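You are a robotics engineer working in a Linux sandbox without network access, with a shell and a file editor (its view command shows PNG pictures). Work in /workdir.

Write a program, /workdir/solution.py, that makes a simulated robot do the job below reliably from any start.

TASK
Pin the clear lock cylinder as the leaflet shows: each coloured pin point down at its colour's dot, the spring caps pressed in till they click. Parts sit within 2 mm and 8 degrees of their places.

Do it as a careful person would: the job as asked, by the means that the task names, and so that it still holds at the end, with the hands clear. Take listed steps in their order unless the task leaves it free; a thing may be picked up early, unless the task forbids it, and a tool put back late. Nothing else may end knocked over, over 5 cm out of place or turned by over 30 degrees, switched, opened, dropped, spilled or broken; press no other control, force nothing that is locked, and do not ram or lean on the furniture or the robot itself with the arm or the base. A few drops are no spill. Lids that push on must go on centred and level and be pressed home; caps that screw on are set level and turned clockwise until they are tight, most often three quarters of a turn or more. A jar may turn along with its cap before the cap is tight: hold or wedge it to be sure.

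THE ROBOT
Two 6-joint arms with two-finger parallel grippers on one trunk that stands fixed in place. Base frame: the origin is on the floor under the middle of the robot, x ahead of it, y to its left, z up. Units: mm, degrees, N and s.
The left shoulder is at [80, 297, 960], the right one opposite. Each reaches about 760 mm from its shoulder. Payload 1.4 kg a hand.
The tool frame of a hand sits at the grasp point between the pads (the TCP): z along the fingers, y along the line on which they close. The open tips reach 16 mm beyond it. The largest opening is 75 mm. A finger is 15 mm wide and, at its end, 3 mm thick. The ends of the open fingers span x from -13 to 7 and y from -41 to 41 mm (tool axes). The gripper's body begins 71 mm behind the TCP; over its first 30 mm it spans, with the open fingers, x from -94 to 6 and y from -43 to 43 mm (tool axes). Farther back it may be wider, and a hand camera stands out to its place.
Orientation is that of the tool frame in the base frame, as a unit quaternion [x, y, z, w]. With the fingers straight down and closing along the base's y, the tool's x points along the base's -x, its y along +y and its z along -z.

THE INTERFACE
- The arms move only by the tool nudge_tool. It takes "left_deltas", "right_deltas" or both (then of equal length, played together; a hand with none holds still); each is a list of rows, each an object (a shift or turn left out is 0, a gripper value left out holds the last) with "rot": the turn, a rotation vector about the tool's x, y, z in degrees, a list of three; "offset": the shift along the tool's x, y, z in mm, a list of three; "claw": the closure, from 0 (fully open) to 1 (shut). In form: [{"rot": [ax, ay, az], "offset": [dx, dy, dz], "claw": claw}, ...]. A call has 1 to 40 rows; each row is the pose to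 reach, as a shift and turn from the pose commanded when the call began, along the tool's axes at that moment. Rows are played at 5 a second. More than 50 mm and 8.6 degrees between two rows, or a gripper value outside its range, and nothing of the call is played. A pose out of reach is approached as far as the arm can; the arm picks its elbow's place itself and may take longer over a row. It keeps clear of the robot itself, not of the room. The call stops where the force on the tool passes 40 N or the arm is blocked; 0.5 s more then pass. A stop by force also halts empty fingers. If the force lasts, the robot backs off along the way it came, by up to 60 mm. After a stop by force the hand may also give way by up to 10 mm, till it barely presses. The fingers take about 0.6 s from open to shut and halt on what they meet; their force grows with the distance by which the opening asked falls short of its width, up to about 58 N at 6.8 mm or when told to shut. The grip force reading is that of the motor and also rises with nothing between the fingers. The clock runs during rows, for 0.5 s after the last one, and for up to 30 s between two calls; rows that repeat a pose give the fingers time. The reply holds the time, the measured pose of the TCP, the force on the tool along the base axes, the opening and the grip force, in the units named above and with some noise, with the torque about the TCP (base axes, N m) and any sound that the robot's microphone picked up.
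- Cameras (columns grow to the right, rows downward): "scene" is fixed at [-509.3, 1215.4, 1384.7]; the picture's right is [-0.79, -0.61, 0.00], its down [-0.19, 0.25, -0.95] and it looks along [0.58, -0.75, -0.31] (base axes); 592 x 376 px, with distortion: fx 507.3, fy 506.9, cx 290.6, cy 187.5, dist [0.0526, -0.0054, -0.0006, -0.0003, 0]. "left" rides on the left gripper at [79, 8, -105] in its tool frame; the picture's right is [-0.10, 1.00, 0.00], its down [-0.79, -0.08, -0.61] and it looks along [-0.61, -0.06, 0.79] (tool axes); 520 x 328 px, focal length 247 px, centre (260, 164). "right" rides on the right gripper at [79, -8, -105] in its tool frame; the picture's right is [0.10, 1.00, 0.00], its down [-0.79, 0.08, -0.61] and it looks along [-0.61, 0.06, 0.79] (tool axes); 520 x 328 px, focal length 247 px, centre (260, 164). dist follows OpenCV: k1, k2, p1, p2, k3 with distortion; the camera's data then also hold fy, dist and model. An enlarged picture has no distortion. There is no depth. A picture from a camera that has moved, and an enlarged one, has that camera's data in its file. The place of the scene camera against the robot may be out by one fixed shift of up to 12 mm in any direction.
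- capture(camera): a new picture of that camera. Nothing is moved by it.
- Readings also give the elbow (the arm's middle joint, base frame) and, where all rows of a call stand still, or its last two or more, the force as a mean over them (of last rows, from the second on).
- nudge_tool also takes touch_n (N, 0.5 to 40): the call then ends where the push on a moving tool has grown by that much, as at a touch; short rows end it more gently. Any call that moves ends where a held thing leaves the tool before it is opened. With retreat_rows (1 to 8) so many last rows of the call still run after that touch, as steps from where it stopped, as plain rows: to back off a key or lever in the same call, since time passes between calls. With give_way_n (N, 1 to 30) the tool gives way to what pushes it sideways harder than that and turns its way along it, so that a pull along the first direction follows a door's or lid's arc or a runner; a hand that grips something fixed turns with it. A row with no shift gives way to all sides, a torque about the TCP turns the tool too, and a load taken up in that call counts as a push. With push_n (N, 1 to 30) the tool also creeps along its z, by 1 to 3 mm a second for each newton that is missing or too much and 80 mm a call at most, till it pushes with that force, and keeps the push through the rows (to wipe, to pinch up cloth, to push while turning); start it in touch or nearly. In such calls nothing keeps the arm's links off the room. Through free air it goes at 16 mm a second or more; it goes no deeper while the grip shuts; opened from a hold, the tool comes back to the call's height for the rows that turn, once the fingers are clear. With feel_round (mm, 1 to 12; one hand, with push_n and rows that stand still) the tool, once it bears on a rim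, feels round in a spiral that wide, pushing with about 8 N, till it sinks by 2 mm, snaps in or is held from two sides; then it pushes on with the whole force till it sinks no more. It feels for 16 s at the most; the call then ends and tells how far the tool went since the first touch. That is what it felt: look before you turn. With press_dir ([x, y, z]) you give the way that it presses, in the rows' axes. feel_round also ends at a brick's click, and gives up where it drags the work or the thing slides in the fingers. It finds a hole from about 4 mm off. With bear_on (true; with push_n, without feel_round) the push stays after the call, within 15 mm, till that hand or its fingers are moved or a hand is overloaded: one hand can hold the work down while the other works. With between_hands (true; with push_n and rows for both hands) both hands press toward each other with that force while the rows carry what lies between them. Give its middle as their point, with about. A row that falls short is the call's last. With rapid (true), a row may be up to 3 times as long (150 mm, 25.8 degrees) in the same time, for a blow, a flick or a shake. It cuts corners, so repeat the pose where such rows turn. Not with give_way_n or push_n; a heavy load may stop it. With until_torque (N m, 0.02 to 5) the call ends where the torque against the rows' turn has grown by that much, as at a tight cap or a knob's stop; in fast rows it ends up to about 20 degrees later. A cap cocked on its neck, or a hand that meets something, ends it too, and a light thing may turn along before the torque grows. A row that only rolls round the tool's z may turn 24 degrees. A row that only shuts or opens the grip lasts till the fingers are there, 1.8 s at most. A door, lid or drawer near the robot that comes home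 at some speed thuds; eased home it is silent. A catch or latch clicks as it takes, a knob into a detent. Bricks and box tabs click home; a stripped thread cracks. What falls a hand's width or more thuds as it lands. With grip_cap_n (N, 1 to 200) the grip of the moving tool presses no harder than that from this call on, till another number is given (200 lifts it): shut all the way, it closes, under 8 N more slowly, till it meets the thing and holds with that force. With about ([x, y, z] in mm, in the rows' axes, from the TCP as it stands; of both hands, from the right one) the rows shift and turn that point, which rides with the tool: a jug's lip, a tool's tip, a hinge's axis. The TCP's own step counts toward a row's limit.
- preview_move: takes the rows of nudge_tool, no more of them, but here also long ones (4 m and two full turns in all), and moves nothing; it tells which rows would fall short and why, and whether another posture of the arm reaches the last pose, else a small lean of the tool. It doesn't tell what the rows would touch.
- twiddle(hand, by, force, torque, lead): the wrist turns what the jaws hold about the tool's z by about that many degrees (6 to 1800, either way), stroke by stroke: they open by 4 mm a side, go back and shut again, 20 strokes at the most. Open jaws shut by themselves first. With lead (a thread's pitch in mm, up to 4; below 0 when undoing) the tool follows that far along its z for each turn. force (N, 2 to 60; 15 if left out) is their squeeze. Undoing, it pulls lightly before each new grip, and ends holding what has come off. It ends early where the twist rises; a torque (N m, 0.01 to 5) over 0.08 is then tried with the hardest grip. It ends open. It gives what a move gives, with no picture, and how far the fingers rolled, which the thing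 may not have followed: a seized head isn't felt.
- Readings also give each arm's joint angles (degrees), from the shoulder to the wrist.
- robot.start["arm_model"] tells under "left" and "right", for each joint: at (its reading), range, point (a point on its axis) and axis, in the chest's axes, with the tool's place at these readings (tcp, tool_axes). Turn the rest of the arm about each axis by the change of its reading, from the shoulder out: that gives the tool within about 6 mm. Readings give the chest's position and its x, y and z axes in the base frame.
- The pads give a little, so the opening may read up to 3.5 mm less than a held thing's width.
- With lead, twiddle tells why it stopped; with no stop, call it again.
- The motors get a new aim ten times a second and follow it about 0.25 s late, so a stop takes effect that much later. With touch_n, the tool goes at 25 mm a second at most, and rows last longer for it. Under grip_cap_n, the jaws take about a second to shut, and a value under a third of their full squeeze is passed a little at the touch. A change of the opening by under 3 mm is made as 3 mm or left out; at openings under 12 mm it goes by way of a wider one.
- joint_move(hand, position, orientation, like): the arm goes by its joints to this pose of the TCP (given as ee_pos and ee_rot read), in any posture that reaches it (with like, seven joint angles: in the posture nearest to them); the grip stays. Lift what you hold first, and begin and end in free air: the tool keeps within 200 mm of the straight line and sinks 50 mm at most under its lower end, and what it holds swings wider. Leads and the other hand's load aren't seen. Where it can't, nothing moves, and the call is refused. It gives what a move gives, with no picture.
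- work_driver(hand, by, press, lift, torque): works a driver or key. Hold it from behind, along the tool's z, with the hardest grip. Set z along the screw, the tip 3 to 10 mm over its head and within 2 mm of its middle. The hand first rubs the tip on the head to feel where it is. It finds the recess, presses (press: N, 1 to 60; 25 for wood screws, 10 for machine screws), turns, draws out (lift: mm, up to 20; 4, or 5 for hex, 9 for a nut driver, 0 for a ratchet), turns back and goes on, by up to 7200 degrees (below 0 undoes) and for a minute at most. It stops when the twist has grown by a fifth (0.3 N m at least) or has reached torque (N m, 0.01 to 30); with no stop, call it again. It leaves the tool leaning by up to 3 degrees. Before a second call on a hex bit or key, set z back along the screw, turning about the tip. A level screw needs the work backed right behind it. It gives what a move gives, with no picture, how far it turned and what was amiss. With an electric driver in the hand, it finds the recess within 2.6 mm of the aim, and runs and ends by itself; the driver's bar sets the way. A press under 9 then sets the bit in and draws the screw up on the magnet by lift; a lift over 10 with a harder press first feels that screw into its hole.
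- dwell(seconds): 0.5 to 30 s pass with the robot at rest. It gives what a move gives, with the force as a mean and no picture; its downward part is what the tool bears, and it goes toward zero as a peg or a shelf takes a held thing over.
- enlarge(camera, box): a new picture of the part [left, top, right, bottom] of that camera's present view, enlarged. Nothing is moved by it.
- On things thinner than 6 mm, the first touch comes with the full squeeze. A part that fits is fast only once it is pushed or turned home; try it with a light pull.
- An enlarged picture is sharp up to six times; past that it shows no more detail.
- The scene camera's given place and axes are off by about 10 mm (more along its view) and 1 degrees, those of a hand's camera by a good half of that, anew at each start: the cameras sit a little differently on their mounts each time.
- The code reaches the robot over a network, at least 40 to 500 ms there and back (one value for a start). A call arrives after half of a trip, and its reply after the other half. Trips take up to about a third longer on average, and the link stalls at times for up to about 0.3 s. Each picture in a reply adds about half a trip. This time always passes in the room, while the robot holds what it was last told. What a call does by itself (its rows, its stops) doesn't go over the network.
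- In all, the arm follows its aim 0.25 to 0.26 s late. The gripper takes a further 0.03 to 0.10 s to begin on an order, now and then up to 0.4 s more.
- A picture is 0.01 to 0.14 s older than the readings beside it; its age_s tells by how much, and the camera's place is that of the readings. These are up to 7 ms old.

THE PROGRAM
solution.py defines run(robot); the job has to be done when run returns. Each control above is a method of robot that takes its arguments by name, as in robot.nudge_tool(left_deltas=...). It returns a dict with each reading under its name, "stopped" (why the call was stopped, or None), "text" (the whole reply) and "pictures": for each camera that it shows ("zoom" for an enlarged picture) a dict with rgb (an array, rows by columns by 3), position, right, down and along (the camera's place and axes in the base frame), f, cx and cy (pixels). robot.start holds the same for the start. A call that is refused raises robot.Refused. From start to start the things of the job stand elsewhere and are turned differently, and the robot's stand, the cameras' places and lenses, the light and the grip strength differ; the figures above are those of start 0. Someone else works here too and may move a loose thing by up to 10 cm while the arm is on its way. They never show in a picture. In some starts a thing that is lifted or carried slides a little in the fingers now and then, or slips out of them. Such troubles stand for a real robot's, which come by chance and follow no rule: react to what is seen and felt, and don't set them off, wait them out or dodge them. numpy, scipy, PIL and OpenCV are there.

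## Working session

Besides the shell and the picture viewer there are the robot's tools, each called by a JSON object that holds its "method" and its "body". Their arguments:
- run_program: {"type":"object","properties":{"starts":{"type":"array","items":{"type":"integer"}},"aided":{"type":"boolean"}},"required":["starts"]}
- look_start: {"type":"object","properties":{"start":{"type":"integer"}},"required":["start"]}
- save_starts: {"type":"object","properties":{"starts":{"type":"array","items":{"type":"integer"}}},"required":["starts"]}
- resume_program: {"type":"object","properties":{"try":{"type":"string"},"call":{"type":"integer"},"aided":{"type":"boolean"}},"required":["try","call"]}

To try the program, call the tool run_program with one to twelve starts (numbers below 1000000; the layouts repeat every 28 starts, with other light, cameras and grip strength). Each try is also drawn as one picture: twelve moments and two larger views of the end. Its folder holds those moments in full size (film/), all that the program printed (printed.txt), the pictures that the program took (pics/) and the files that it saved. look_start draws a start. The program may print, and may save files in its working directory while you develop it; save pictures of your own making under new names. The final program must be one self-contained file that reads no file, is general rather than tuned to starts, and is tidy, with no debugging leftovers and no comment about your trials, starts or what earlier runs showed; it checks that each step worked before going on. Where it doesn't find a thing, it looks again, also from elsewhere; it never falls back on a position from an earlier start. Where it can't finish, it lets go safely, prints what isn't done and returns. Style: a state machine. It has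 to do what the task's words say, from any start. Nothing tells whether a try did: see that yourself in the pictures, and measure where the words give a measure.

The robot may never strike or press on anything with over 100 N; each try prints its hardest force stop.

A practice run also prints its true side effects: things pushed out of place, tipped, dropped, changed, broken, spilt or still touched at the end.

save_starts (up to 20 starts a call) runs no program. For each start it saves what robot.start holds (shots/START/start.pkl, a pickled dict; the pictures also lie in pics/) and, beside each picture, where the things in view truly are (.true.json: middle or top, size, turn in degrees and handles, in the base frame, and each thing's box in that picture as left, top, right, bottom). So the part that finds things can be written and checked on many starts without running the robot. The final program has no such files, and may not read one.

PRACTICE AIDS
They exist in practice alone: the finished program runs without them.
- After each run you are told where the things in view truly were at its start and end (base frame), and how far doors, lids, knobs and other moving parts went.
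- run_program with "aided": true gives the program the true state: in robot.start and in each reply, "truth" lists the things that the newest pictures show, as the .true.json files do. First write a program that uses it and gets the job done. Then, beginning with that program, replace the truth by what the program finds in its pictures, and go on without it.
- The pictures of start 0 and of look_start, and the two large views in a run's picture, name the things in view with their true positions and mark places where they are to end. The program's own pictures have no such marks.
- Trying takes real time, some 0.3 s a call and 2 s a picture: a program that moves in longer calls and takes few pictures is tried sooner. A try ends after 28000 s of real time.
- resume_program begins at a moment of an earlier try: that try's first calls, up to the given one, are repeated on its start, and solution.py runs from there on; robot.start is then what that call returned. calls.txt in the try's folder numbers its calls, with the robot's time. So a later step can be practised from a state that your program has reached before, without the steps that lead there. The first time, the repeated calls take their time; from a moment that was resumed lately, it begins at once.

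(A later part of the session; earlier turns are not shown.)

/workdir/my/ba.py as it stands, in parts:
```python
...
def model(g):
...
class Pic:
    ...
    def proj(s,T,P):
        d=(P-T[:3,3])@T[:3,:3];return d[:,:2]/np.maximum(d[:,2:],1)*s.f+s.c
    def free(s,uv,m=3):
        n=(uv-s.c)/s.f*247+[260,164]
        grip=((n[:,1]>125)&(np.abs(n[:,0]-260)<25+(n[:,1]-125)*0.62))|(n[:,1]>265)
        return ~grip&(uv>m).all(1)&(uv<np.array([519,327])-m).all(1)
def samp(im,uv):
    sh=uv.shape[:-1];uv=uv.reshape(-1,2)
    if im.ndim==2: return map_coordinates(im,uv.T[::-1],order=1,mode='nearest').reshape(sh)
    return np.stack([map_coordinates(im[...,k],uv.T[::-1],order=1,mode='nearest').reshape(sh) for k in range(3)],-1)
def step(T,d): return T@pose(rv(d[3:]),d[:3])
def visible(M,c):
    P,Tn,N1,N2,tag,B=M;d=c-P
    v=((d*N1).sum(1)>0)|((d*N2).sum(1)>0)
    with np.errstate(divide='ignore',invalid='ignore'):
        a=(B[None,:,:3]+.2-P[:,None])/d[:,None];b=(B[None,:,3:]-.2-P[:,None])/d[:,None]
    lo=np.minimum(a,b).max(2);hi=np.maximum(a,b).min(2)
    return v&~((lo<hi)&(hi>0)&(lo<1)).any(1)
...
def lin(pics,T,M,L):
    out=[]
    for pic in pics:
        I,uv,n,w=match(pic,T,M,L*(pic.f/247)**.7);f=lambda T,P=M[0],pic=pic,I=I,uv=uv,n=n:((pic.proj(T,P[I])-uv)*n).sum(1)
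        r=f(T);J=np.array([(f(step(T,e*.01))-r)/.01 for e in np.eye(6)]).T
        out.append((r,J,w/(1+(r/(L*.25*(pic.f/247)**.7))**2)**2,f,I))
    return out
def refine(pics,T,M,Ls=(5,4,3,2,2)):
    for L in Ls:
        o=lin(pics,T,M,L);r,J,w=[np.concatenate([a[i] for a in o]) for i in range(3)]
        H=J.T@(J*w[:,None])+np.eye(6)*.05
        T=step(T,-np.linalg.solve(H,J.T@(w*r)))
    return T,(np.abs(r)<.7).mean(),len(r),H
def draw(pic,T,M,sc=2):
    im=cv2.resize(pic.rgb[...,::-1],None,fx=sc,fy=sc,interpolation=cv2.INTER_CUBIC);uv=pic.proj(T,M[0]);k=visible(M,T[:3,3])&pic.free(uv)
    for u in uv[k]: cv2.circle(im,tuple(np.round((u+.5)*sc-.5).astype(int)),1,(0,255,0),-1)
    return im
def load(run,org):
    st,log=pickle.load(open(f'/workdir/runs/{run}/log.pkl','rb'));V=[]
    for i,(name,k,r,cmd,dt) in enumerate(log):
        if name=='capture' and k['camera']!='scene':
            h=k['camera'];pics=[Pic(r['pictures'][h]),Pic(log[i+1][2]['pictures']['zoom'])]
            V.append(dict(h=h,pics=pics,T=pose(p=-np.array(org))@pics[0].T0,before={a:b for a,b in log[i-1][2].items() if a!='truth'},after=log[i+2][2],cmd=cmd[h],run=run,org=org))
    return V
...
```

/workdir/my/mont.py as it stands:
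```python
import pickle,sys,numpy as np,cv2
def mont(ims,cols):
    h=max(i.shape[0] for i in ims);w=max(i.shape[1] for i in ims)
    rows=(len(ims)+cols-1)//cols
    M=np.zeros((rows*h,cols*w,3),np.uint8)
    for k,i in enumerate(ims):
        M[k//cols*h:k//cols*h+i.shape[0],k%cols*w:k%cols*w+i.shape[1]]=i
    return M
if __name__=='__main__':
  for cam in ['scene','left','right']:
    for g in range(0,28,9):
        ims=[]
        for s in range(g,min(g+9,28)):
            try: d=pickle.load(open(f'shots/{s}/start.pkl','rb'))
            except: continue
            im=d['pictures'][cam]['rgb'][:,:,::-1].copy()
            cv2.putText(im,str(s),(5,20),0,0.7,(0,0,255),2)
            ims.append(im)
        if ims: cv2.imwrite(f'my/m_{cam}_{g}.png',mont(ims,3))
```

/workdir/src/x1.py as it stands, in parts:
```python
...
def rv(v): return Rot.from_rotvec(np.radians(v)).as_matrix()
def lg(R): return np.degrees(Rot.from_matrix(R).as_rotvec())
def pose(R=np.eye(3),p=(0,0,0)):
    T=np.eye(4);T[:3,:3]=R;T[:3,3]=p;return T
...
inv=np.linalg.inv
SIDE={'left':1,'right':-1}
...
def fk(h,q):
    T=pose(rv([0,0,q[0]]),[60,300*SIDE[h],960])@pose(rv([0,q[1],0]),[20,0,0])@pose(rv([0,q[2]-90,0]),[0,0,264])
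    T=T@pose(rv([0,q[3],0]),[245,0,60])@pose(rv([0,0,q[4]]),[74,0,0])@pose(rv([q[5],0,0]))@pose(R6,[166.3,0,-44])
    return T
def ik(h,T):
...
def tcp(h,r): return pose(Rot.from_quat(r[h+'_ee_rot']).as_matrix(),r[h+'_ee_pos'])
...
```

View /workdir/my/a.png

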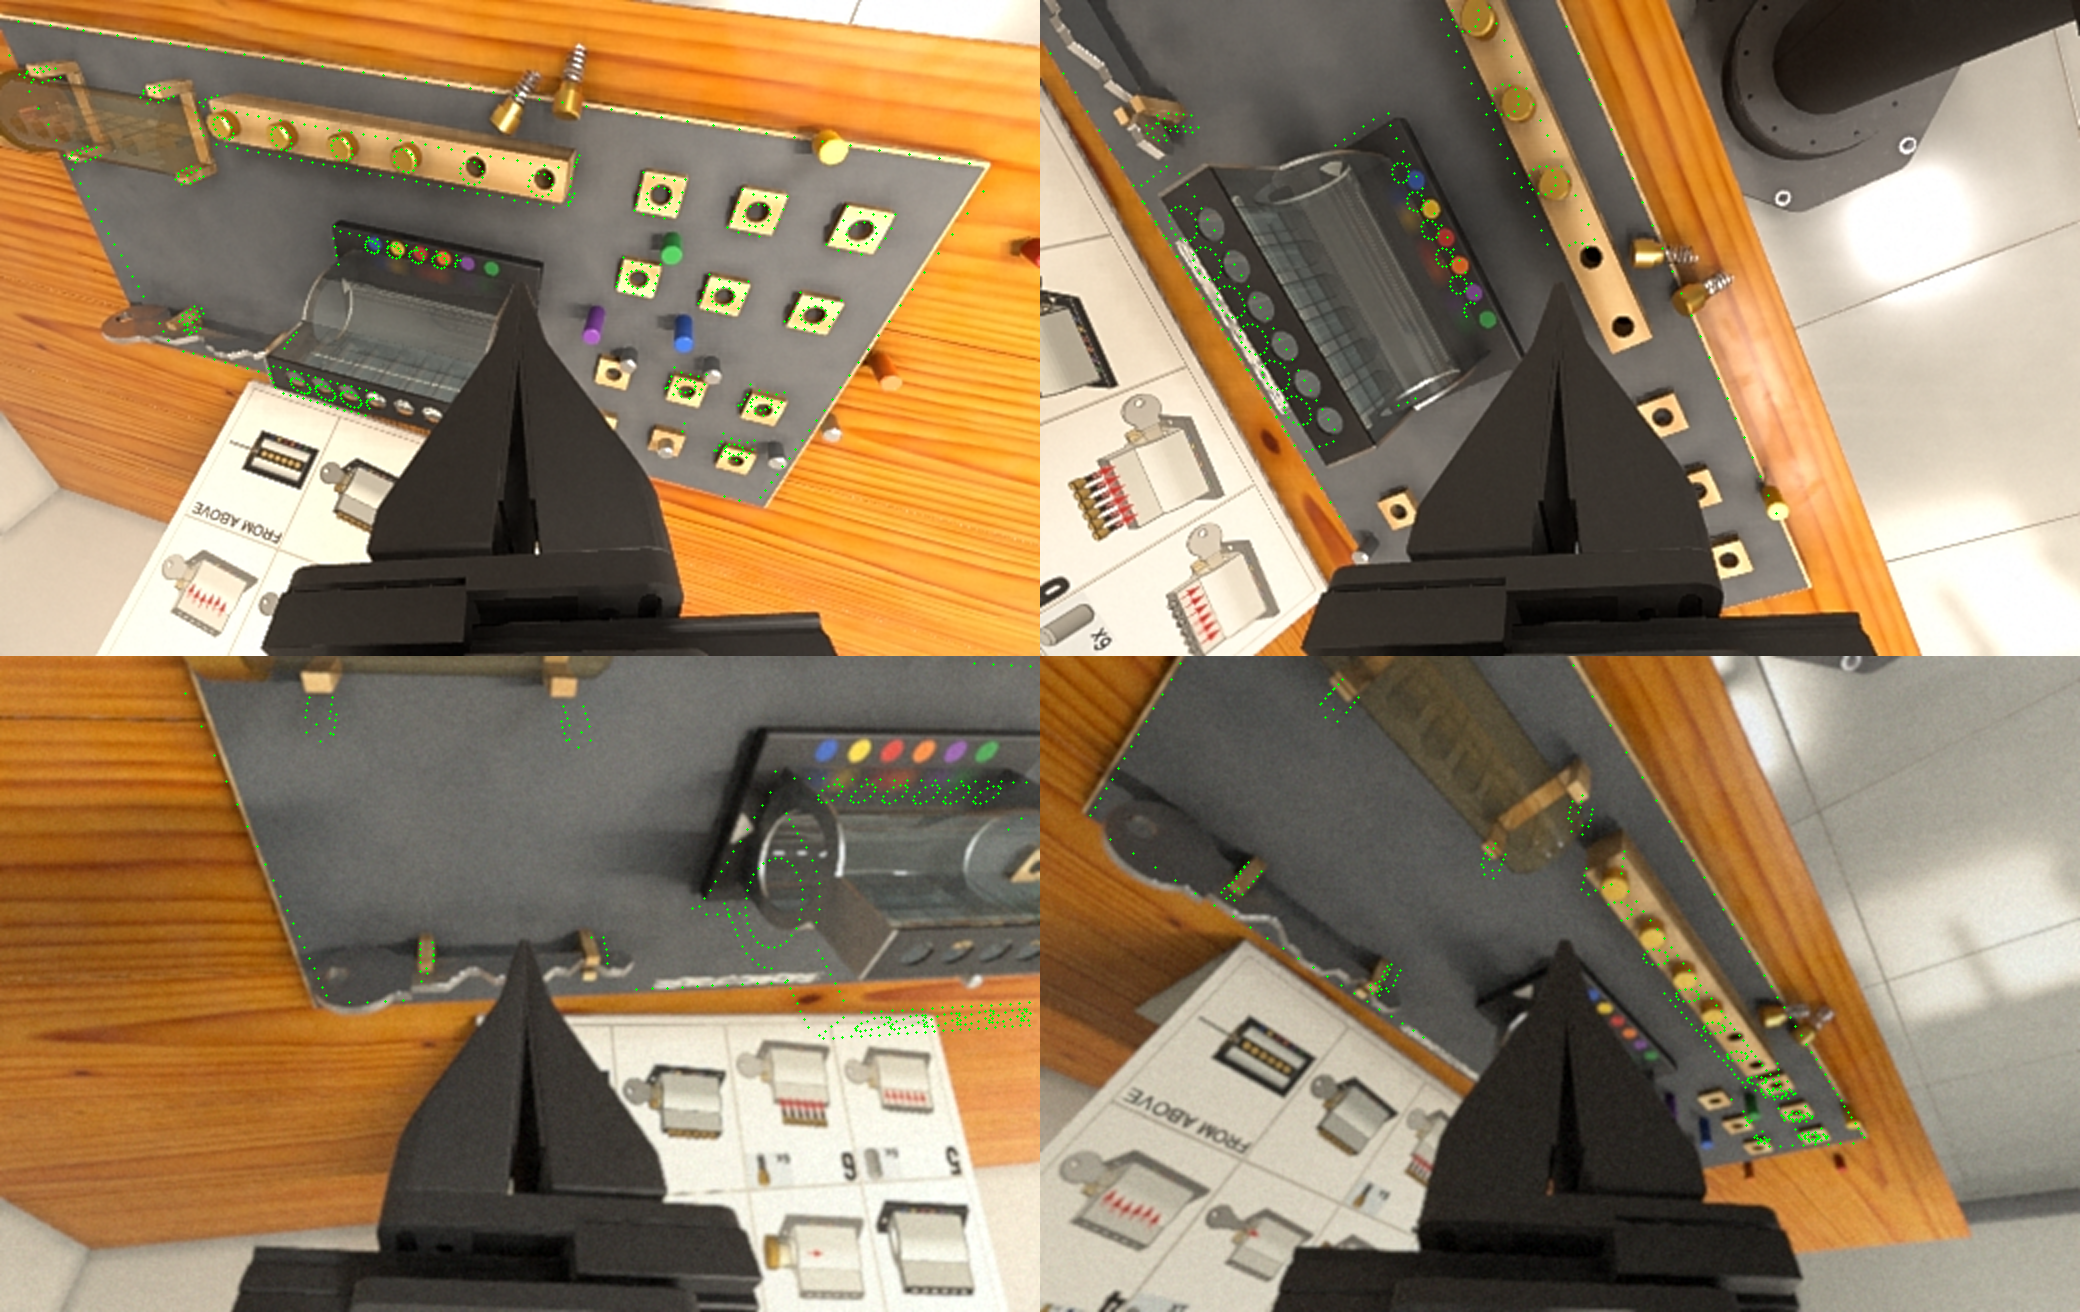

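```bash
cd /workdir; python3 -c "
import pickle
for s in range(0,28,2):
    p=pickle.load(open(f'shots/{s}/start.pkl','rb'))['pictures']
    print([(p[c]['f'],p[c]['cx'],p[c]['cy'],p[c]['rgb'].shape[:2],p[c].get('model')) for c in p])
"; cat > my/ba2.py <<'E'
__name__='x';exec(open('/workdir/my/ba.py').read())
from scipy.optimize import least_squares
V=load('007_start9',(500,0,740))+load('007_start4',(500,-150,740))
for v,T in zip(V,pickle.load(open('/workdir/my/T.pkl','rb'))): v['T']=T
def kinfit(W,show=False):
    h=W[0]['h'];Q=[ik(h,tcp(h,v['before'])) for v in W];C=[inv(tcp(h,v['before']))@v['pics'][0].T0 for v in W]
    pred=lambda p:[pose(p=-np.array(W[0]['org']))@step(fk(h,q+p[:6])@c,p[6:12]) for q,c in zip(Q,C)]
    def res(p):
        D=[inv(a)@v['T'] for a,v in zip(pred(p),W)]
        return np.r_[np.concatenate([np.r_[d[:3,3],4*lg(d[:3,:3])] for d in D]),p*.2]
    s=least_squares(res,np.zeros(12),loss='cauchy',f_scale=3)
    if show: print(h,s.x,np.median(np.abs(s.fun[:-12].reshape(-1,6)),0))
    return pred(s.x)
def ba(G,L,fix=()):
    K=[k for k in G if k not in fix];M=model(G);dP=[model({**G,k:G[k]+.01})[0] for k in K]
    H=np.eye(len(K))*2.;b=np.zeros(len(K))
    for v in V:
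        if v['q']<np.median([u['q'] for u in V])*.85: continue
        o=lin(v['pics'],v['T'],M,L);r,J,w=[np.concatenate([a[i] for a in o]) for i in range(3)]
        A=np.concatenate([np.array([(a[3](v['T'],P)-a[0])/.01 for P in dP]).T for a in o])
        Hi=inv(J.T@(J*w[:,None])+np.eye(6)*.05);B=A.T@(J*w[:,None])
        H+=A.T@(A*w[:,None])-B@Hi@B.T;b+=A.T@(w*r)-B@Hi@J.T@(w*r)
    d=-np.linalg.solve(H,b)
    return {**G,**{k:G[k]+x for k,x in zip(K,d)}}
if len(sys.argv)>1 and sys.argv[1]=='go':
  G.update(mx0=-162,mx1=160,my0=-294,px0=-135,px1=-79,dx=-43,dy=84,oy=84,ky0=-108)
  for it,L in enumerate([7,7,6,5,5,4,4,3,3,2,2]):
    M=model(G)
    for g in range(4):
        W=V[g*36:g*36+36]
        alt=kinfit(W,it%5==0) if it%2==0 else [None]*36
        for v,T in zip(W,alt):
            c=[refine(v['pics'],T_,M,(L,L,L*.7)) for T_ in (T,v['T']) if T_ is not None]
            v['T'],v['q']=max(c,key=lambda a:a[1])[:2]
    G=ba(G,L);print(it,np.percentile([v['q'] for v in V],[5,25,50,75]),flush=True)
  print({k:round(float(x),1) for k,x in G.items()})
  pickle.dump([v['T'] for v in V],open('/workdir/my/T.pkl','wb'));pickle.dump(G,open('/workdir/my/G.pkl','wb'))
  M=model(G);cv2.imwrite('/workdir/my/a.png',mont([draw(V[i]['pics'][0],V[i]['T'],M,1.7) for i in (18,24,37,49)],2))
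E
time python3 my/ba2.py go
```

```text
[(507.3, 290.6, 187.5, (376, 592), 'radial'), (246.7, 260.0, 164.0, (328, 520), None), (246.7, 260.0, 164.0, (328, 520), None)]
[(431.5, 290.6, 187.5, (376, 592), 'radial'), (246.7, 260.0, 164.0, (328, 520), None), (246.7, 260.0, 164.0, (328, 520), None)]
[(468.0, 290.6, 187.5, (376, 592), 'radial'), (246.7, 260.0, 164.0, (328, 520), None), (246.7, 260.0, 164.0, (328, 520), None)]
[(489.7, 290.6, 187.5, (376, 592), 'radial'), (246.7, 260.0, 164.0, (328, 520), None), (246.7, 260.0, 164.0, (328, 520), None)]
[(507.3, 290.6, 187.5, (376, 592), 'radial'), (246.7, 260.0, 164.0, (328, 520), None), (246.7, 260.0, 164.0, (328, 520), None)]
[(507.3, 290.6, 187.5, (376, 592), 'radial'), (246.7, 260.0, 164.0, (328, 520), None), (246.7, 260.0, 164.0, (328, 520), None)]
[(507.3, 290.6, 187.5, (376, 592), 'radial'), (246.7, 260.0, 164.0, (328, 520), None), (246.7, 260.0, 164.0, (328, 520), None)]
[(507.3, 290.6, 187.5, (376, 592), 'radial'), (246.7, 260.0, 164.0, (328, 520), None), (246.7, 260.0, 164.0, (328, 520), None)]
[(432.5, 290.6, 187.5, (376, 592), 'radial'), (246.7, 260.0, 164.0, (328, 520), None), (246.7, 260.0, 164.0, (328, 520), None)]
[(507.3, 290.6, 187.5, (376, 592), 'radial'), (246.7, 260.0, 164.0, (328, 520), None), (246.7, 260.0, 164.0, (328, 520), None)]
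[(447.8, 290.6, 187.5, (376, 592), 'radial'), (246.7, 260.0, 164.0, (328, 520), None), (246.7, 260.0, 164.0, (328, 520), None)]
[(460.6, 290.6, 187.5, (376, 592), 'radial'), (246.7, 260.0, 164.0, (328, 520), None), (246.7, 260.0, 164.0, (328, 520), None)]
[(441.2, 290.6, 187.5, (376, 592), 'radial'), (246.7, 260.0, 164.0, (328, 520), None), (246.7, 260.0, 164.0, (328, 520), None)]
[(507.3, 290.6, 187.5, (376, 592), 'radial'), (246.7, 260.0, 164.0, (328, 520), None), (246.7, 260.0, 164.0, (328, 520), None)]
left [-1.34 -7.59  8.7  -8.04  3.49  3.92  2.38 -4.79 -1.74 -0.23  1.07 -3.69] [12.57  7.68  6.06  5.16  5.15  3.92]
right [  0.04  -4.27   1.13   3.68  -0.9    0.48   0.34 -30.8   22.49  -1.2   -1.01  -1.71] [ 6.22 10.45 10.27  6.04  4.77  4.45]
left [ -0.11  -2.68   0.21   0.51   2.36   1.19   0.26 -17.42  -8.97  -2.16  -1.86  -1.1 ] [9.35 8.35 5.1  4.15 4.02 3.34]
right [ -0.89  -5.91   4.81  -1.28   1.86   1.45  -0.58 -16.31   1.49  -1.78  -1.84  -0.1 ] [ 9.54 12.76  9.64  7.47  4.11  2.02]
0 [0.21 0.24 0.27 0.31]
1 [0.22 0.26 0.3  0.34]
2 [0.25 0.29 0.34 0.39]
3 [0.29 0.33 0.38 0.44]
4 [0.29 0.34 0.41 0.46]
5 [0.32 0.39 0.45 0.49]
6 [0.34 0.4  0.45 0.51]
7 [0.39 0.45 0.5  0.55]
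8 [0.39 0.44 0.51 0.56]
9 [0.46 0.51 0.57 0.61]
left [-1.48 -3.34  4.92 -6.42  3.22  1.19  0.05  1.48 -7.57  0.72 -1.1  -1.74] [8.68 5.54 2.25 3.15 4.42 2.14]
right [ -1.3   -3.87  -0.23   5.12  -0.18   0.79   1.3  -31.23  26.1   -0.95   0.41  -2.81] [7.18 6.28 3.03 3.46 3.19 3.22]
left [-0.46 -1.07 -1.35  2.23  1.8   0.74 -0.37 -6.98 -1.86 -1.12 -0.74 -0.8 ] [4.09 5.73 4.94 3.63 3.75 2.29]
right [-1.44 -1.45  0.1   0.43  2.28  3.23  1.84 -8.22 -6.9  -1.09 -0.85 -1.71] [ 7.5  10.73  4.54  4.75  2.29  2.25]
10 [0.45 0.52 0.57 0.62]
{'mx0': -157.1, 'mx1': 155.8, 'my0': -294.4, 'my1': 339.6, 'hz': 20.0, 'hw': 12.0, 'hr': 6.4, 'hx0': -115.2, 'hx1': -57.0, 'hx2': 27.3, 'rx': -119.4, 'rw': 12.3, 'ry0': -106.3, 'ry1': 130.5, 'rz': 39.5, 'rr': 6.6, 'rh': 118.2, 'bx': 50.2, 'by0': -40.9, 'by1': 119.6, 'bz': 22.1, 'cx': 1.0, 'dx': -42.5, 'dy': 84.7, 'dp': 18.2, 'dr': 5.2, 'ey0': -30.5, 'ey1': 101.6, 'cz': 55.9, 'ri': 23.4, 'ro': 33.8, 'tw': 13.3, 'tz': 127.6, 'oy': 84.9, 'op': 17.9, 'orr': 6.8, 'ty0': -29.1, 'ty1': 101.1, 'tt': 2.0, 'ew': 14.4, 'px0': -131.2, 'px1': -75.6, 'py0': -238.4, 'py1': -145.3, 'pz': 38.8, 'pwx': 2.9, 'pwy': 4.8, 'kx': 83.6, 'kdx': 5.2, 'ky0': -107.4, 'ky1': -211.0, 'kz': 38.1, 'kwx': 2.3, 'kwy': 4.1, 'bo': 2.0, 'tx': -190.0}
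real	3m39.965s
user	3m52.464s
sys	0m18.920s
```

View /workdir/my/a.png

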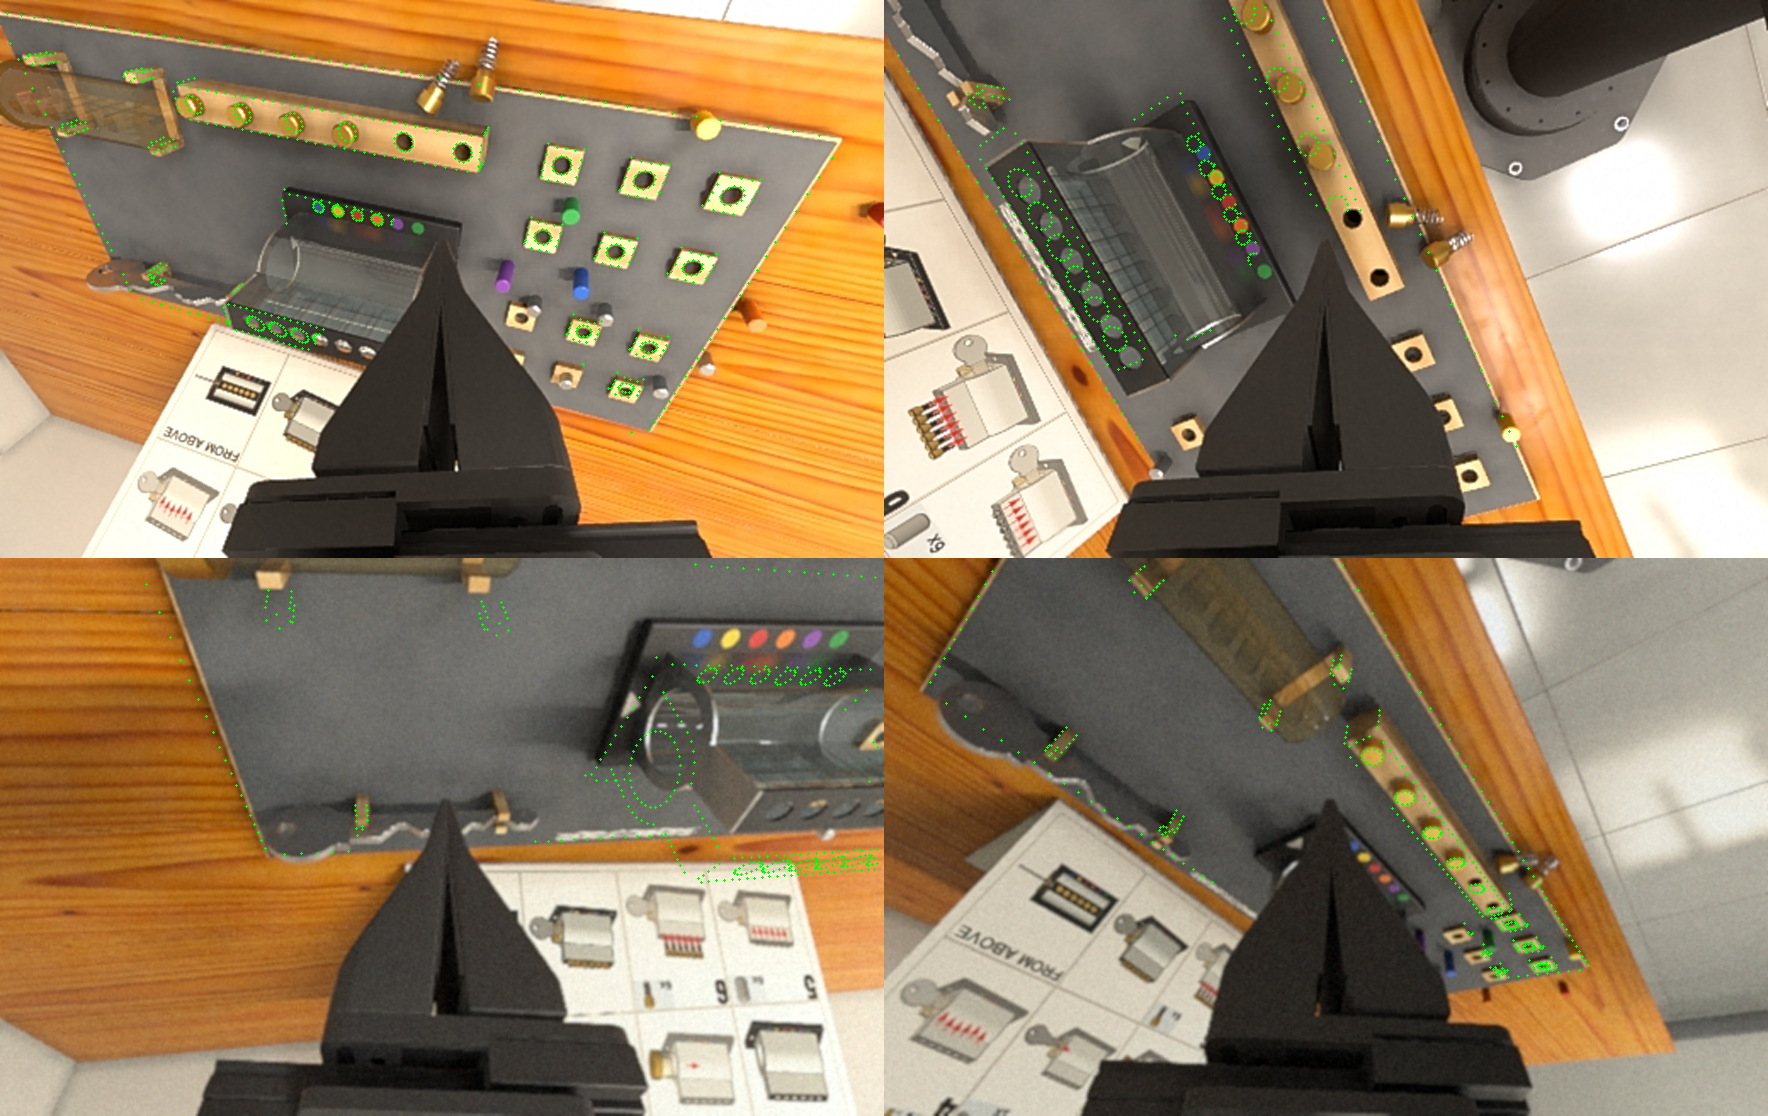

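```bash
cd /workdir; cat > my/ba3.py <<'E'
import sys;sys.argv=sys.argv[:1];exec(open('/workdir/my/ba2.py').read())
def blobs(pic):
    v=cv2.GaussianBlur(pic.rgb.max(2),(0,0),.6);v=cv2.resize(v,None,fx=2,fy=2,interpolation=cv2.INTER_CUBIC);out=[]
    for th in range(50,240,18):
        cs,hi=cv2.findContours((v>th).astype(np.uint8),cv2.RETR_CCOMP,cv2.CHAIN_APPROX_NONE)
        for c,hh in zip(cs,hi[0] if hi is not None else []):
            if not 18<len(c)<200: continue
            (u,w),(a,b),ang=cv2.fitEllipse(c)
            if min(a,b)<4 or max(a,b)>4*min(a,b): continue
            p=(c[:,0]-(u,w))@rv([0,0,ang])[:2,:2]/(a/2,b/2)
            if np.abs(np.linalg.norm(p,axis=1)-1).max()*min(a,b)/2<1.2: out.append(((u-.5)/2,(w-.5)/2,max(a,b)/2,hh[3]>=0))
    out=np.array(out).reshape(-1,4);res=[]
    while len(out):
        k=np.linalg.norm(out[:,:2]-out[0,:2],axis=1)<2
        if k.sum()>=2: res.append(np.median(out[k],0))
        out=out[~k]
    return np.array(res).reshape(-1,4)
LM=np.array([(x,y,19) for x in (-118,-60,25,83) for y in (185,240,295)]+[(-122,118-42*k,38) for k in range(6)]+[(-43.5,85-18*k,21) for k in range(6)],float);LT=np.arange(24)<18
def lock(pic,T0,rng=np.random.default_rng(0)):
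    B=blobs(pic);uv=pic.proj(T0,LM);sz=pic.f*np.where(LT,13,11)/((LM-T0[:3,3])@T0[:3,2])
    bi,li=np.where((np.linalg.norm(B[:,None,:2]-uv,axis=2)<50)&(B[:,3:]==LT)&(np.abs(np.log(B[:,2:3]/np.abs(sz)))<.4))
    if len(bi)<4: return T0,[],[]
    J=np.stack([(pic.proj(step(T0,e*.01),LM)-uv)/.01 for e in np.eye(6)],-1)[li];r=B[bi,:2]-uv[li]
    Lm=np.diag([1/12**2]*3+[1/3**2]*3)
    S=rng.integers(len(bi),size=(3000,3));A=J[S].reshape(-1,6,6);b=r[S].reshape(-1,6,1)
    X=np.linalg.solve(A.transpose(0,2,1)@A+Lm,A.transpose(0,2,1)@b)[...,0]
    e=np.linalg.norm(np.einsum('mij,nj->nmi',J,X)-r,axis=2);sc=np.exp(-(e/3)**2).sum(1)-.05*(X@Lm*X).sum(1)
    T=step(T0,X[sc.argmax()]);k=e[sc.argmax()]<4
    for it in range(3):
        f=lambda x:np.r_[(pic.proj(step(T0,x),LM[li[k]])-B[bi[k],:2]).ravel(),np.sqrt(np.diag(Lm))*x*.5]
        T=step(T0,least_squares(f,X[sc.argmax()],loss='soft_l1').x);k=np.linalg.norm(pic.proj(T,LM[li])-B[bi,:2],axis=1)<2.5
    return T,li[k],B[bi[k],:2]
for v in V: v['T'],v['li'],v['uv']=lock(v['pics'][0],pose(p=-np.array(v['org']))@v['pics'][0].T0)
print([len(v['li']) for v in V])
W=[v for v in V if len(v['li'])>=10]
from scipy.sparse import lil_matrix
def res(p):
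    L=LM+p[:72].reshape(-1,3);r=[]
    for i,v in enumerate(W):
        c=v['pics'][0].c;n=(v['pics'][0].proj(step(v['T'],p[76+6*i:82+6*i]),L[v['li']])-c)
        r.append((n*(1+p[72]/100+p[75]/100*(n*n).sum(1,keepdims=True)/247**2)+c+p[73:75]-v['uv']).ravel())
    return np.r_[np.concatenate(r),p[:36]*.5]
S=lil_matrix((len(res(np.zeros(76+6*len(W)))),76+6*len(W)));S[:,:76]=1;o=0
for i,v in enumerate(W): S[o:o+2*len(v['li']),76+6*i:82+6*i]=1;o+=2*len(v['li'])
from scipy.optimize._numdiff import approx_derivative
p=np.zeros(S.shape[1])
for it in range(6):
    r=res(p);J=approx_derivative(res,p,'2-point',abs_step=1e-4,sparsity=S).toarray();w=1/(1+(r/.3)**2)
    p-=np.linalg.solve(J.T@(J*w[:,None])+1e-4*np.eye(len(p)),J.T@(w*r))
print(len(W),np.median(np.abs(r)),(LM+p[:72].reshape(-1,3)).T,p[72:76],sep='\n')
for i,v in enumerate(W): v['T']=step(v['T'],p[76+6*i:82+6*i])
for g in range(4): kinfit([v for v in V[g*36:g*36+36] if len(v['li'])>=7],True)
pickle.dump([(v['T'],len(v['li'])) for v in V],open('/workdir/my/T3.pkl','wb'))
E
time python3 my/ba3.py
```

```text
[17, 18, 13, 18, 12, 11, 11, 11, 11, 9, 9, 9, 13, 8, 21, 12, 13, 21, 21, 18, 16, 18, 20, 13, 11, 10, 10, 14, 11, 10, 18, 9, 11, 18, 10, 13, 7, 6, 18, 15, 14, 15, 14, 8, 7, 9, 3, 4, 2, 12, 2, 0, 0, 9, 1, 12, 6, 17, 17, 18, 0, 0, 2, 0, 6, 5, 18, 16, 0, 0, 6, 0, 14, 15, 14, 15, 9, 9, 9, 13, 19, 13, 10, 17, 19, 18, 12, 19, 12, 16, 19, 20, 17, 15, 16, 13, 20, 16, 9, 10, 11, 13, 12, 9, 15, 18, 7, 9, 13, 11, 17, 18, 7, 6, 21, 18, 15, 14, 14, 8, 10, 0, 3, 6, 3, 4, 14, 15, 11, 12, 14, 11, 0, 0, 10, 14, 17, 11, 13, 5, 6, 1, 14, 6]
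94
0.03135610308947889
[[-118.09 -118.   -117.98  -60.07  -59.89  -59.9    24.95   24.84   25.04   83.01   83.18   82.92 -121.87 -121.81 -122.   -121.76 -121.74 -121.77  -46.97  -46.9   -46.87  -46.89  -46.84  -46.89]
 [ 184.95  239.94  294.96  185.    240.01  295.    185.11  240.07  295.05  185.13  239.49  295.09  117.9    75.9    34.     -8.12  -50.15  -92.19   84.88   66.86   48.88   30.89   12.9    -5.12]
 [  19.01   19.03   19.01   18.98   18.99   19.     18.97   18.94   18.98   18.95   20.77   18.92   38.17   38.17   38.     38.19   38.16   38.13   23.24   23.24   23.23   23.24   23.21   23.19]]
[0.12 0.   0.14 0.02]
left [-1.57 -2.61  5.53 -7.1   2.56  0.46 -3.37  5.42 -8.28  0.64  0.08 -0.99] [2.44 3.06 1.42 0.75 1.07 0.64]
right [-1.57  2.8  -3.21  5.55  0.01 -2.79 -1.14 -0.36 -0.93 -0.05 -0.85  1.06] [2.81 1.75 2.34 0.88 0.76 0.5 ]
left [ 0.68  0.63 -0.94  1.41 -0.61 -1.29 -0.51 -0.87 -6.49 -0.71 -1.27  2.25] [0.6  1.04 0.66 0.48 0.49 0.41]
right [-1.06  0.85 -0.99  1.62  0.95  2.43  0.2  -4.06 -4.67  0.13 -0.3   0.21] [0.77 1.12 0.78 0.56 0.44 0.81]
real	0m11.064s
user	0m11.734s
sys	0m0.560s
```

```bash
cd /workdir; cat > my/ba4.py <<'E'
import sys;sys.argv=sys.argv[:1];exec(open('/workdir/my/ba2.py').read())
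for v,(T,n) in zip(V,pickle.load(open('/workdir/my/T3.pkl','rb'))): v['T']=T;v['n']=n;v['q']=1
ALL=V;V=[v for v in V if v['n']>=9]
G=pickle.load(open('/workdir/my/G.pkl','rb'))
G.update(hx0=-118,hx1=-60,hx2=25,hz=19,rx=-122,rz=38,rh=118,dx=-47,dy=85,dp=18,bz=23,oy=85,op=18)
# one-dimensional scans with the poses held
def score(G,tags):
    M=model(G);k=np.isin(M[4],tags);M=tuple(a[k] for a in M[:5])+(M[5],);s=0;n=0
    for v in V[::2]:
        p=v['pics'][0]
        if not hasattr(p,'g'):
            im=np.log(cv2.GaussianBlur(p.rgb.astype(np.float32),(0,0),.7)+20);p.g=[cv2.Sobel(im,-1,1,0),cv2.Sobel(im,-1,0,1)]
        uv=p.proj(v['T'],M[0]);I=visible(M,v['T'][:3,3])&p.free(uv);t=p.proj(v['T'],M[0]+M[1]*.1)-uv;t=t[I]/np.linalg.norm(t[I],axis=1)[:,None]
        s+=np.linalg.norm(samp(p.g[0],uv[I])*t[:,1:]-samp(p.g[1],uv[I])*t[:,:1],axis=1).sum();n+=I.sum()
    return s/n
G.update(cx=0,px0=-133,px1=-77,kx=82)
best=max(((score({**G,'cx':cx,'tz':tz},['hole']),cx,tz) for cx in np.arange(-6,6.) for tz in np.arange(120,138.)));print(best);G['cx'],G['tz']=best[1:]
for k,t in [('tw','top'),('ty0','top'),('ty1','top'),('bx','base'),('by0','base'),('by1','base'),('cz','ri'),('ri','ri'),('ey0','ri'),('ey1','ri'),('ro','side'),('ew','col'),('mx0','mat'),('mx1','mat'),('my0','mat'),('my1','mat'),('py0','postv'),('py1','postv'),('px0','postv'),('px1','postv'),('pz','post'),('ky0','kpostv'),('ky1','kpostv'),('kz','kpost')]:
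    x=G[k]+np.arange(-7,7.1,.5);s=[score({**G,k:a},[t]) for a in x];G[k]=x[np.argmax(s)];print(k,round(G[k],1),end=', ')
for it,L in enumerate([2,2,1.5,1.5]):
    G=ba(G,L,('hx0','hx1','hx2','hz','rx','rz','rh','dx','dy','dp'));M=model(G)
    for v in V: v['T'],v['q']=refine(v['pics'],v['T'],M,(L,L))[:2]
    print(it,np.percentile([v['q'] for v in V],[5,25,50,75]),flush=True)
print({k:round(float(x),1) for k,x in G.items()})
pickle.dump([(v['T'],v['n']) for v in ALL],open('/workdir/my/T4.pkl','wb'));pickle.dump(G,open('/workdir/my/G4.pkl','wb'))
cv2.imwrite('/workdir/my/a.png',mont([draw(ALL[i]['pics'][0],ALL[i]['T'],M,1.7) for i in (19,24,40,111)],2))
E
time python3 my/ba4.py
```

```text
(np.float64(1.5557663702756537), np.float64(-5.0), np.float64(129.0))
tw 13.8, ty0 -23.6, ty1 102.1, bx 50.2, by0 -39.4, by1 120.1, cz 53.4, ri 20.4, ey0 -26.0, ey1 104.6, ro 33.8, ew 13.9, mx0 -160.6, mx1 162.8, my0 -300.4, my1 340.1, py0 -242.4, py1 -145.3, px0 -134.0, px1 -76.0, pz 39.3, ky0 -110.9, ky1 -215.0, kz 39.6, 0 [0.61 0.75 0.81 0.86]
1 [0.66 0.8  0.84 0.87]
2 [0.66 0.82 0.86 0.88]
3 [0.66 0.83 0.86 0.89]
{'mx0': -160.5, 'mx1': 162.3, 'my0': -298.4, 'my1': 340.0, 'hz': 19.0, 'hw': 12.0, 'hr': 6.5, 'hx0': -118.0, 'hx1': -60.0, 'hx2': 25.0, 'rx': -122.0, 'rw': 12.2, 'ry0': -104.7, 'ry1': 130.1, 'rz': 38.0, 'rr': 6.2, 'rh': 118.0, 'bx': 49.9, 'by0': -39.0, 'by1': 120.1, 'bz': 23.1, 'cx': -5.2, 'dx': -47.0, 'dy': 85.0, 'dp': 18.0, 'dr': 5.1, 'ey0': -24.9, 'ey1': 104.3, 'cz': 53.8, 'ri': 20.5, 'ro': 34.2, 'tw': 13.9, 'tz': 129.0, 'oy': 84.9, 'op': 18.0, 'orr': 5.9, 'ty0': -23.5, 'ty1': 102.4, 'tt': 2.0, 'ew': 13.4, 'px0': -133.8, 'px1': -76.4, 'py0': -241.7, 'py1': -144.9, 'pz': 38.8, 'pwx': 3.2, 'pwy': 4.9, 'kx': 81.3, 'kdx': 6.1, 'ky0': -109.9, 'ky1': -213.7, 'kz': 39.8, 'kwx':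 3.0, 'kwy': 4.1, 'bo': 2.0, 'tx': -190.0}
real	0m38.902s
user	0m43.206s
sys	0m1.731s
```

View /workdir/my/a.png

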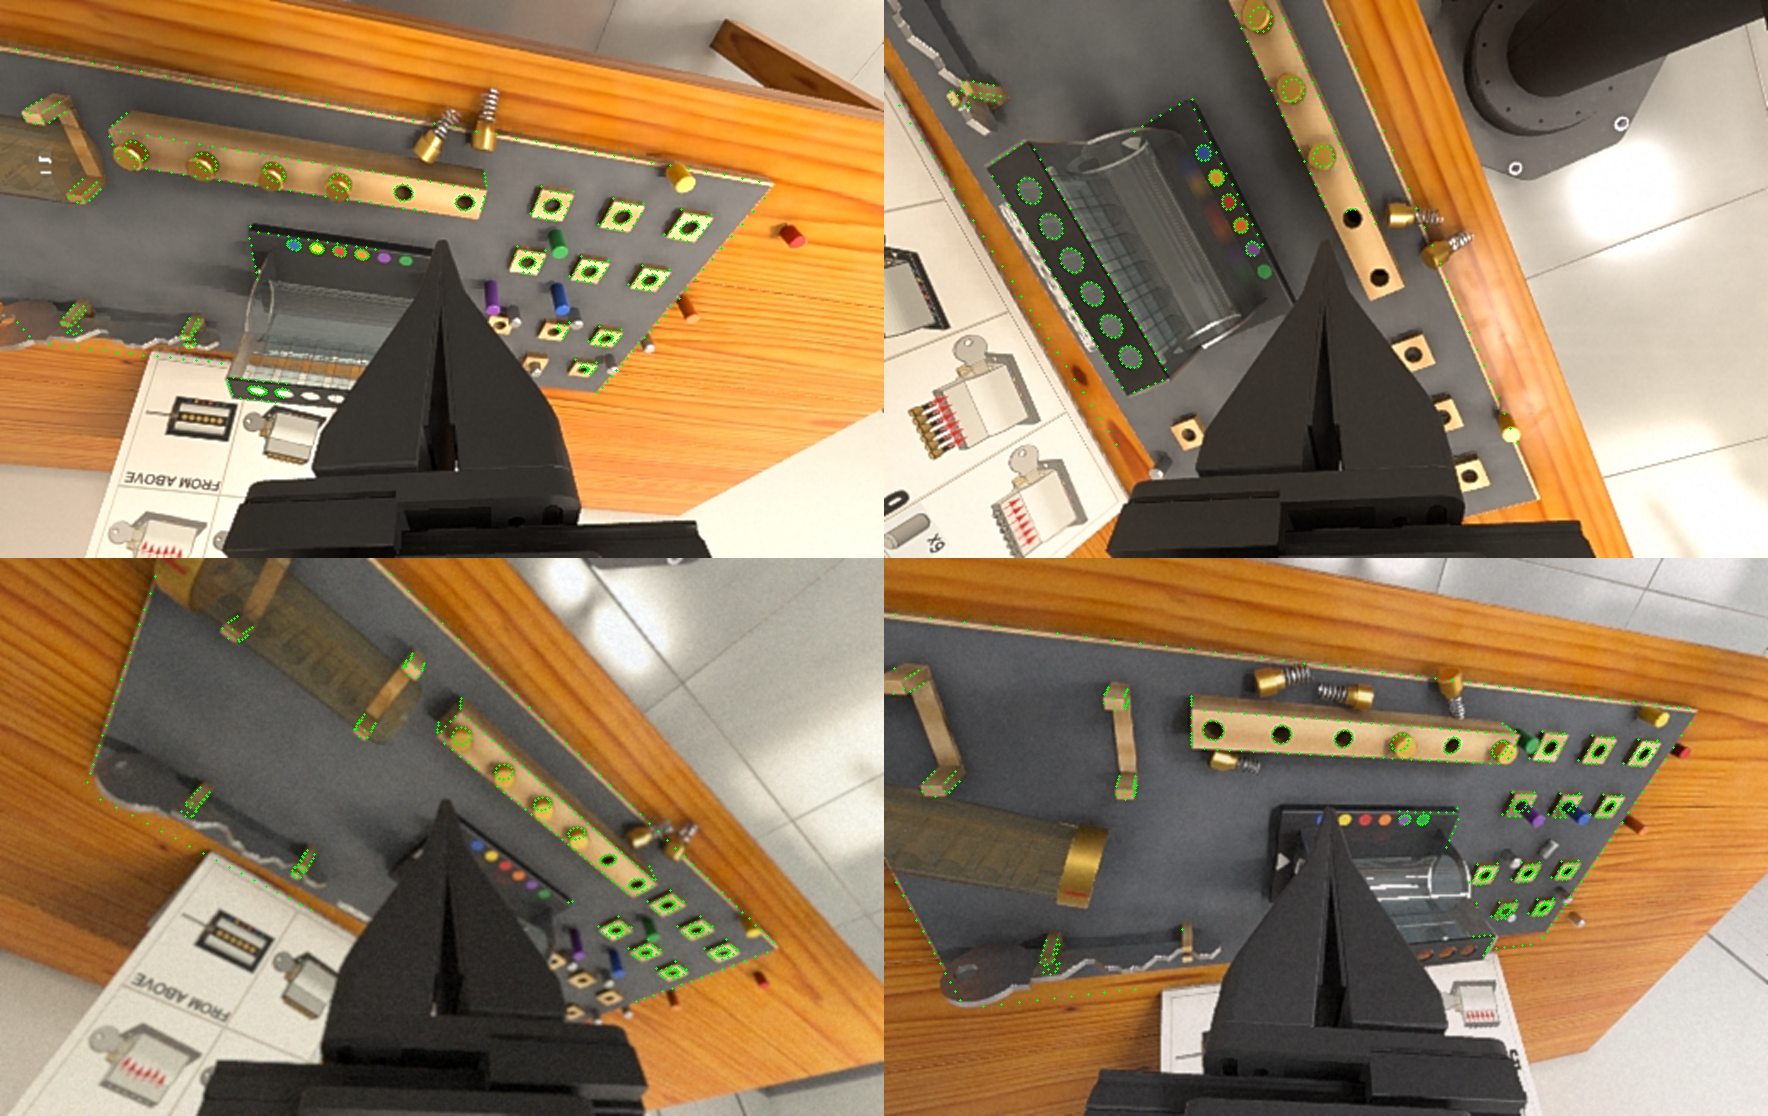

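```bash
cd /workdir; cat > my/ba5.py <<'E'
import sys;sys.argv=sys.argv[:1];exec(open('/workdir/my/ba2.py').read())
for v,(T,n) in zip(V,pickle.load(open('/workdir/my/T4.pkl','rb'))): v['T']=T;v['n']=n
def ortho(W,o,u,w,ur,wr,sc,grid=10,mincos=.3,top=9):
    o,u,w=map(np.array,(o,u,w));A,B=np.meshgrid(np.arange(*ur,1/sc),np.arange(*wr,1/sc)[::-1]);P=(o+A[...,None]*u+B[...,None]*w).reshape(-1,3)
    S=[];Q=[];n=np.cross(u,w)
    for v in W:
        d=v['T'][:3,3]-P;dd=np.linalg.norm(d,axis=1);c=d@n/dd
        if c.max()<mincos: continue
        for p in v['pics']:
            uv=p.proj(v['T'],P);k=p.free(uv)&(c>mincos)
            if k.mean()<.05: continue
            uv=uv.reshape(*A.shape,2).astype(np.float32)
            S.append(cv2.remap(p.rgb,uv[...,0],uv[...,1],cv2.INTER_CUBIC));Q.append((k*c*p.f/dd).reshape(A.shape).astype(np.float16))
    S=np.array(S);Q=np.array(Q);i=np.argsort(-Q,0)[:top];S=np.take_along_axis(S,i[...,None],0).astype(np.float32);S[np.take_along_axis(Q,i,0)<=0]=np.nan
    im=np.nan_to_num(np.nanmedian(S,0)).astype(np.uint8)[...,::-1].copy()
    for a in np.arange(np.ceil(ur[0]/grid)*grid,ur[1],grid):
        cv2.putText(im,'%d'%a,(int((a-ur[0])*sc)-8,10),0,.33,(255,0,0))
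        for b in np.arange(np.ceil(wr[0]/grid)*grid,wr[1],grid):
            y=int(A.shape[0]-1-(b-wr[0])*sc);cv2.circle(im,(int((a-ur[0])*sc),y),1,(0,255,0),-1);cv2.putText(im,'%d'%b,(0,y+3),0,.33,(255,0,0))
    return im
E
cat my/ba5.py - > my/t.py <<'E'
W=[v for v in V if v['n']>=9];W9=[v for v in W if v['run'].endswith('9')]
a=ortho(W9[::2],(0,0,11),(0,-1,0),(1,0,0),(-360,320),(-210,170),2,20,top=5)
b=ortho(W,(0,-25,0),(1,0,0),(0,0,1),(-60,50),(5,135),4)
c=ortho(W,(0,0,129),(0,-1,0),(1,0,0),(-110,30),(-25,15),6)
d=ortho(W,(79,0,0),(0,-1,0),(0,0,1),(70,290),(5,75),4,top=5)
I=np.zeros((760+520,1360,3),np.uint8);I[:760]=a;I[760:,:440]=b;I[760:1000,450:450+840]=c;I[1000:,450:450+880]=d
cv2.imwrite('my/a.png',I)
E
python3 my/t.py 2>&1 | grep -v Warn
cat my/ba5.py - > my/kf.py <<'E'
np.set_printoptions(precision=2,linewidth=220)
def chain(h,q):
    Ts=[pose(rv([0,0,q[0]]),[60,300*SIDE[h],960]),pose(rv([0,q[1],0]),[20,0,0]),pose(rv([0,q[2]-90,0]),[0,0,264]),pose(rv([0,q[3],0]),[245,0,60]),pose(rv([0,0,q[4]]),[74,0,0]),pose(rv([q[5],0,0]))]
    out=[np.eye(4)]
    for T in Ts: out.append(out[-1]@T)
    return out[1:]
AX=[2,1,1,1,2,0];MASS=[(0,(0,0,0)),(1.47,(0,0,130)),(.98,(120,0,55)),(.47,(60,0,50)),(.4,(35,0,0)),(.7,(80,0,0))]
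def grav(h,q):
    C=chain(h,q);t=np.zeros(6)
    for i in range(6):
        for j in range(i,6): t[i]+=np.cross((C[j]@np.r_[MASS[j][1],1])[:3]-C[i][:3,3],[0,0,-9.81e-3*MASS[j][0]])@C[i][:3,AX[i]]
    return t
for g in range(4):
    W=[v for v in V[g*36:g*36+36] if v['n']>=9];h=W[0]['h']
    Cm=np.mean([inv(tcp(h,v['after']))@v['pics'][0].T0 for v in W],0);Cm=pose(Rot.from_matrix(Cm[:3,:3]).as_matrix(),Cm[:3,3])
    if g<2: print(np.array2string(Cm,precision=4))
    Q=[ik(h,v['pics'][0].T0@inv(Cm)) for v in W];Gv=[grav(h,q) for q in Q];E=[np.clip((ik(h,v['cmd'])-q)/.3,-1,1) for v,q in zip(W,Q)]
    for nm,use in [('off',[]),('grav',[0]),('grav+fric',[0,1]),('grav+sign',[0,2]),('grav+sign+fric',[0,1,2]),('all',[0,1,2,3])]:
        m=np.r_[np.ones(12),np.repeat([i in use for i in range(4)],6)]
        def res(p):
            p0=p;p=p*m
            D=[inv(step(pose(p=-np.array(v['org'])),p[30:36])@step(fk(h,q+p[:6]+p[12:18]*t+p[18:24]*e+p[24:30]*np.tanh(t/.05))@Cm,p[6:12]))@v['T'] for v,q,t,e in zip(W,Q,Gv,E)]
            return np.r_[np.concatenate([np.r_[d[:3,3],4*lg(d[:3,:3])] for d in D]),p0*.05]
        s=least_squares(res,np.zeros(36),loss='soft_l1',f_scale=.5,max_nfev=15)
        print(h,len(W),nm,np.median(np.abs(s.fun[:-36].reshape(-1,6)),0))
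        if nm in('grav+sign+fric',): print(s.x.reshape(-1,6)[:5])
E
python3 my/kf.py
```

```text
[[  -0.0998   -0.7868   -0.609    79.0764]
 [   0.995    -0.079    -0.0609    7.6547]
 [  -0.0002   -0.6121    0.7908 -104.7058]
 [   0.        0.        0.        1.    ]]
left 35 off [3.21 2.52 1.19 0.69 1.02 0.66]
left 35 grav [2.88 2.28 0.99 0.62 1.47 0.62]
left 35 grav+fric [2.9  2.55 0.98 0.58 1.14 0.59]
left 35 grav+sign [2.85 2.28 1.03 0.63 1.44 0.58]
left 35 grav+sign+fric [2.85 2.45 1.07 0.64 1.1  0.62]
[[-1.51 -2.36  5.16 -6.72  2.6  -0.76]
 [-0.54  2.07 -3.48  0.7  -0.62 -0.  ]
 [-0.    0.17 -0.96  1.44 -0.2  -0.  ]
 [-0.14 -0.06 -0.04 -0.04  0.    0.03]
 [-0.   -2.37  5.16  0.09  0.14  0.  ]]
left 35 all [0.45 0.29 0.19 0.11 0.18 0.24]
[[   0.0954   -0.7874   -0.6091   79.8168]
 [   0.9954    0.0753    0.0586   -7.4669]
 [  -0.0003   -0.6119    0.7909 -105.0126]
 [   0.        0.        0.        1.    ]]
right 14 off [2.8  1.8  2.04 0.64 0.89 0.34]
right 14 grav [2.13 1.57 1.52 0.6  0.98 0.29]
right 14 grav+fric [1.88 1.59 1.54 0.21 0.53 0.32]
right 14 grav+sign [2.3  1.41 1.14 0.57 0.95 0.26]
right 14 grav+sign+fric [2.03 1.16 1.31 0.75 0.46 0.46]
[[-1.78  0.83 -0.31  2.16  0.03 -2.2 ]
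 [-1.18  0.04 -0.56 -0.3  -0.1   0.39]
 [-0.    0.11 -0.33  1.73 -0.17  0.  ]
 [-0.17 -0.05  0.24  0.01  0.03 -0.07]
 [-0.    0.83 -0.31  2.16 -0.05  0.  ]]
right 14 all [0.21 0.32 0.46 0.24 0.28 0.18]
left 35 off [0.74 0.93 0.58 0.48 0.33 0.48]
left 35 grav [0.66 1.   0.48 0.26 0.31 0.45]
left 35 grav+fric [0.6  0.74 0.42 0.17 0.3  0.23]
left 35 grav+sign [0.66 1.   0.49 0.25 0.32 0.46]
left 35 grav+sign+fric [0.58 0.75 0.42 0.18 0.29 0.24]
[[ 0.74  0.16 -1.3   1.28 -0.54 -0.84]
 [-1.52 -1.39 -5.58 -0.74 -0.99  1.89]
 [-0.    0.02  0.3   0.34  0.36  0.  ]
 [-0.24 -0.04 -0.   -0.03 -0.04 -0.05]
 [-0.    0.16 -1.3   0.03 -0.01  0.  ]]
left 35 all [0.27 0.32 0.2  0.09 0.19 0.19]
right 22 off [0.68 0.91 0.93 0.55 0.36 0.74]
right 22 grav [0.6  0.54 1.04 0.31 0.46 0.52]
right 22 grav+fric [1.92 0.38 0.85 0.22 0.3  0.41]
right 22 grav+sign [0.58 0.56 1.03 0.4  0.31 0.46]
right 22 grav+sign+fric [0.46 0.55 1.   0.36 0.34 0.46]
[[-1.02  0.37 -2.47  1.49  0.93  2.04]
 [ 0.75 -3.54 -4.75 -0.01 -0.5   0.61]
 [ 0.    0.02  0.75  0.   -0.28 -0.  ]
 [-0.16  0.    0.04 -0.05 -0.04 -0.05]
 [-0.    0.37 -2.47 -0.07  0.14  0.  ]]
right 22 all [1.55 0.77 1.09 0.19 0.36 0.3 ]
```

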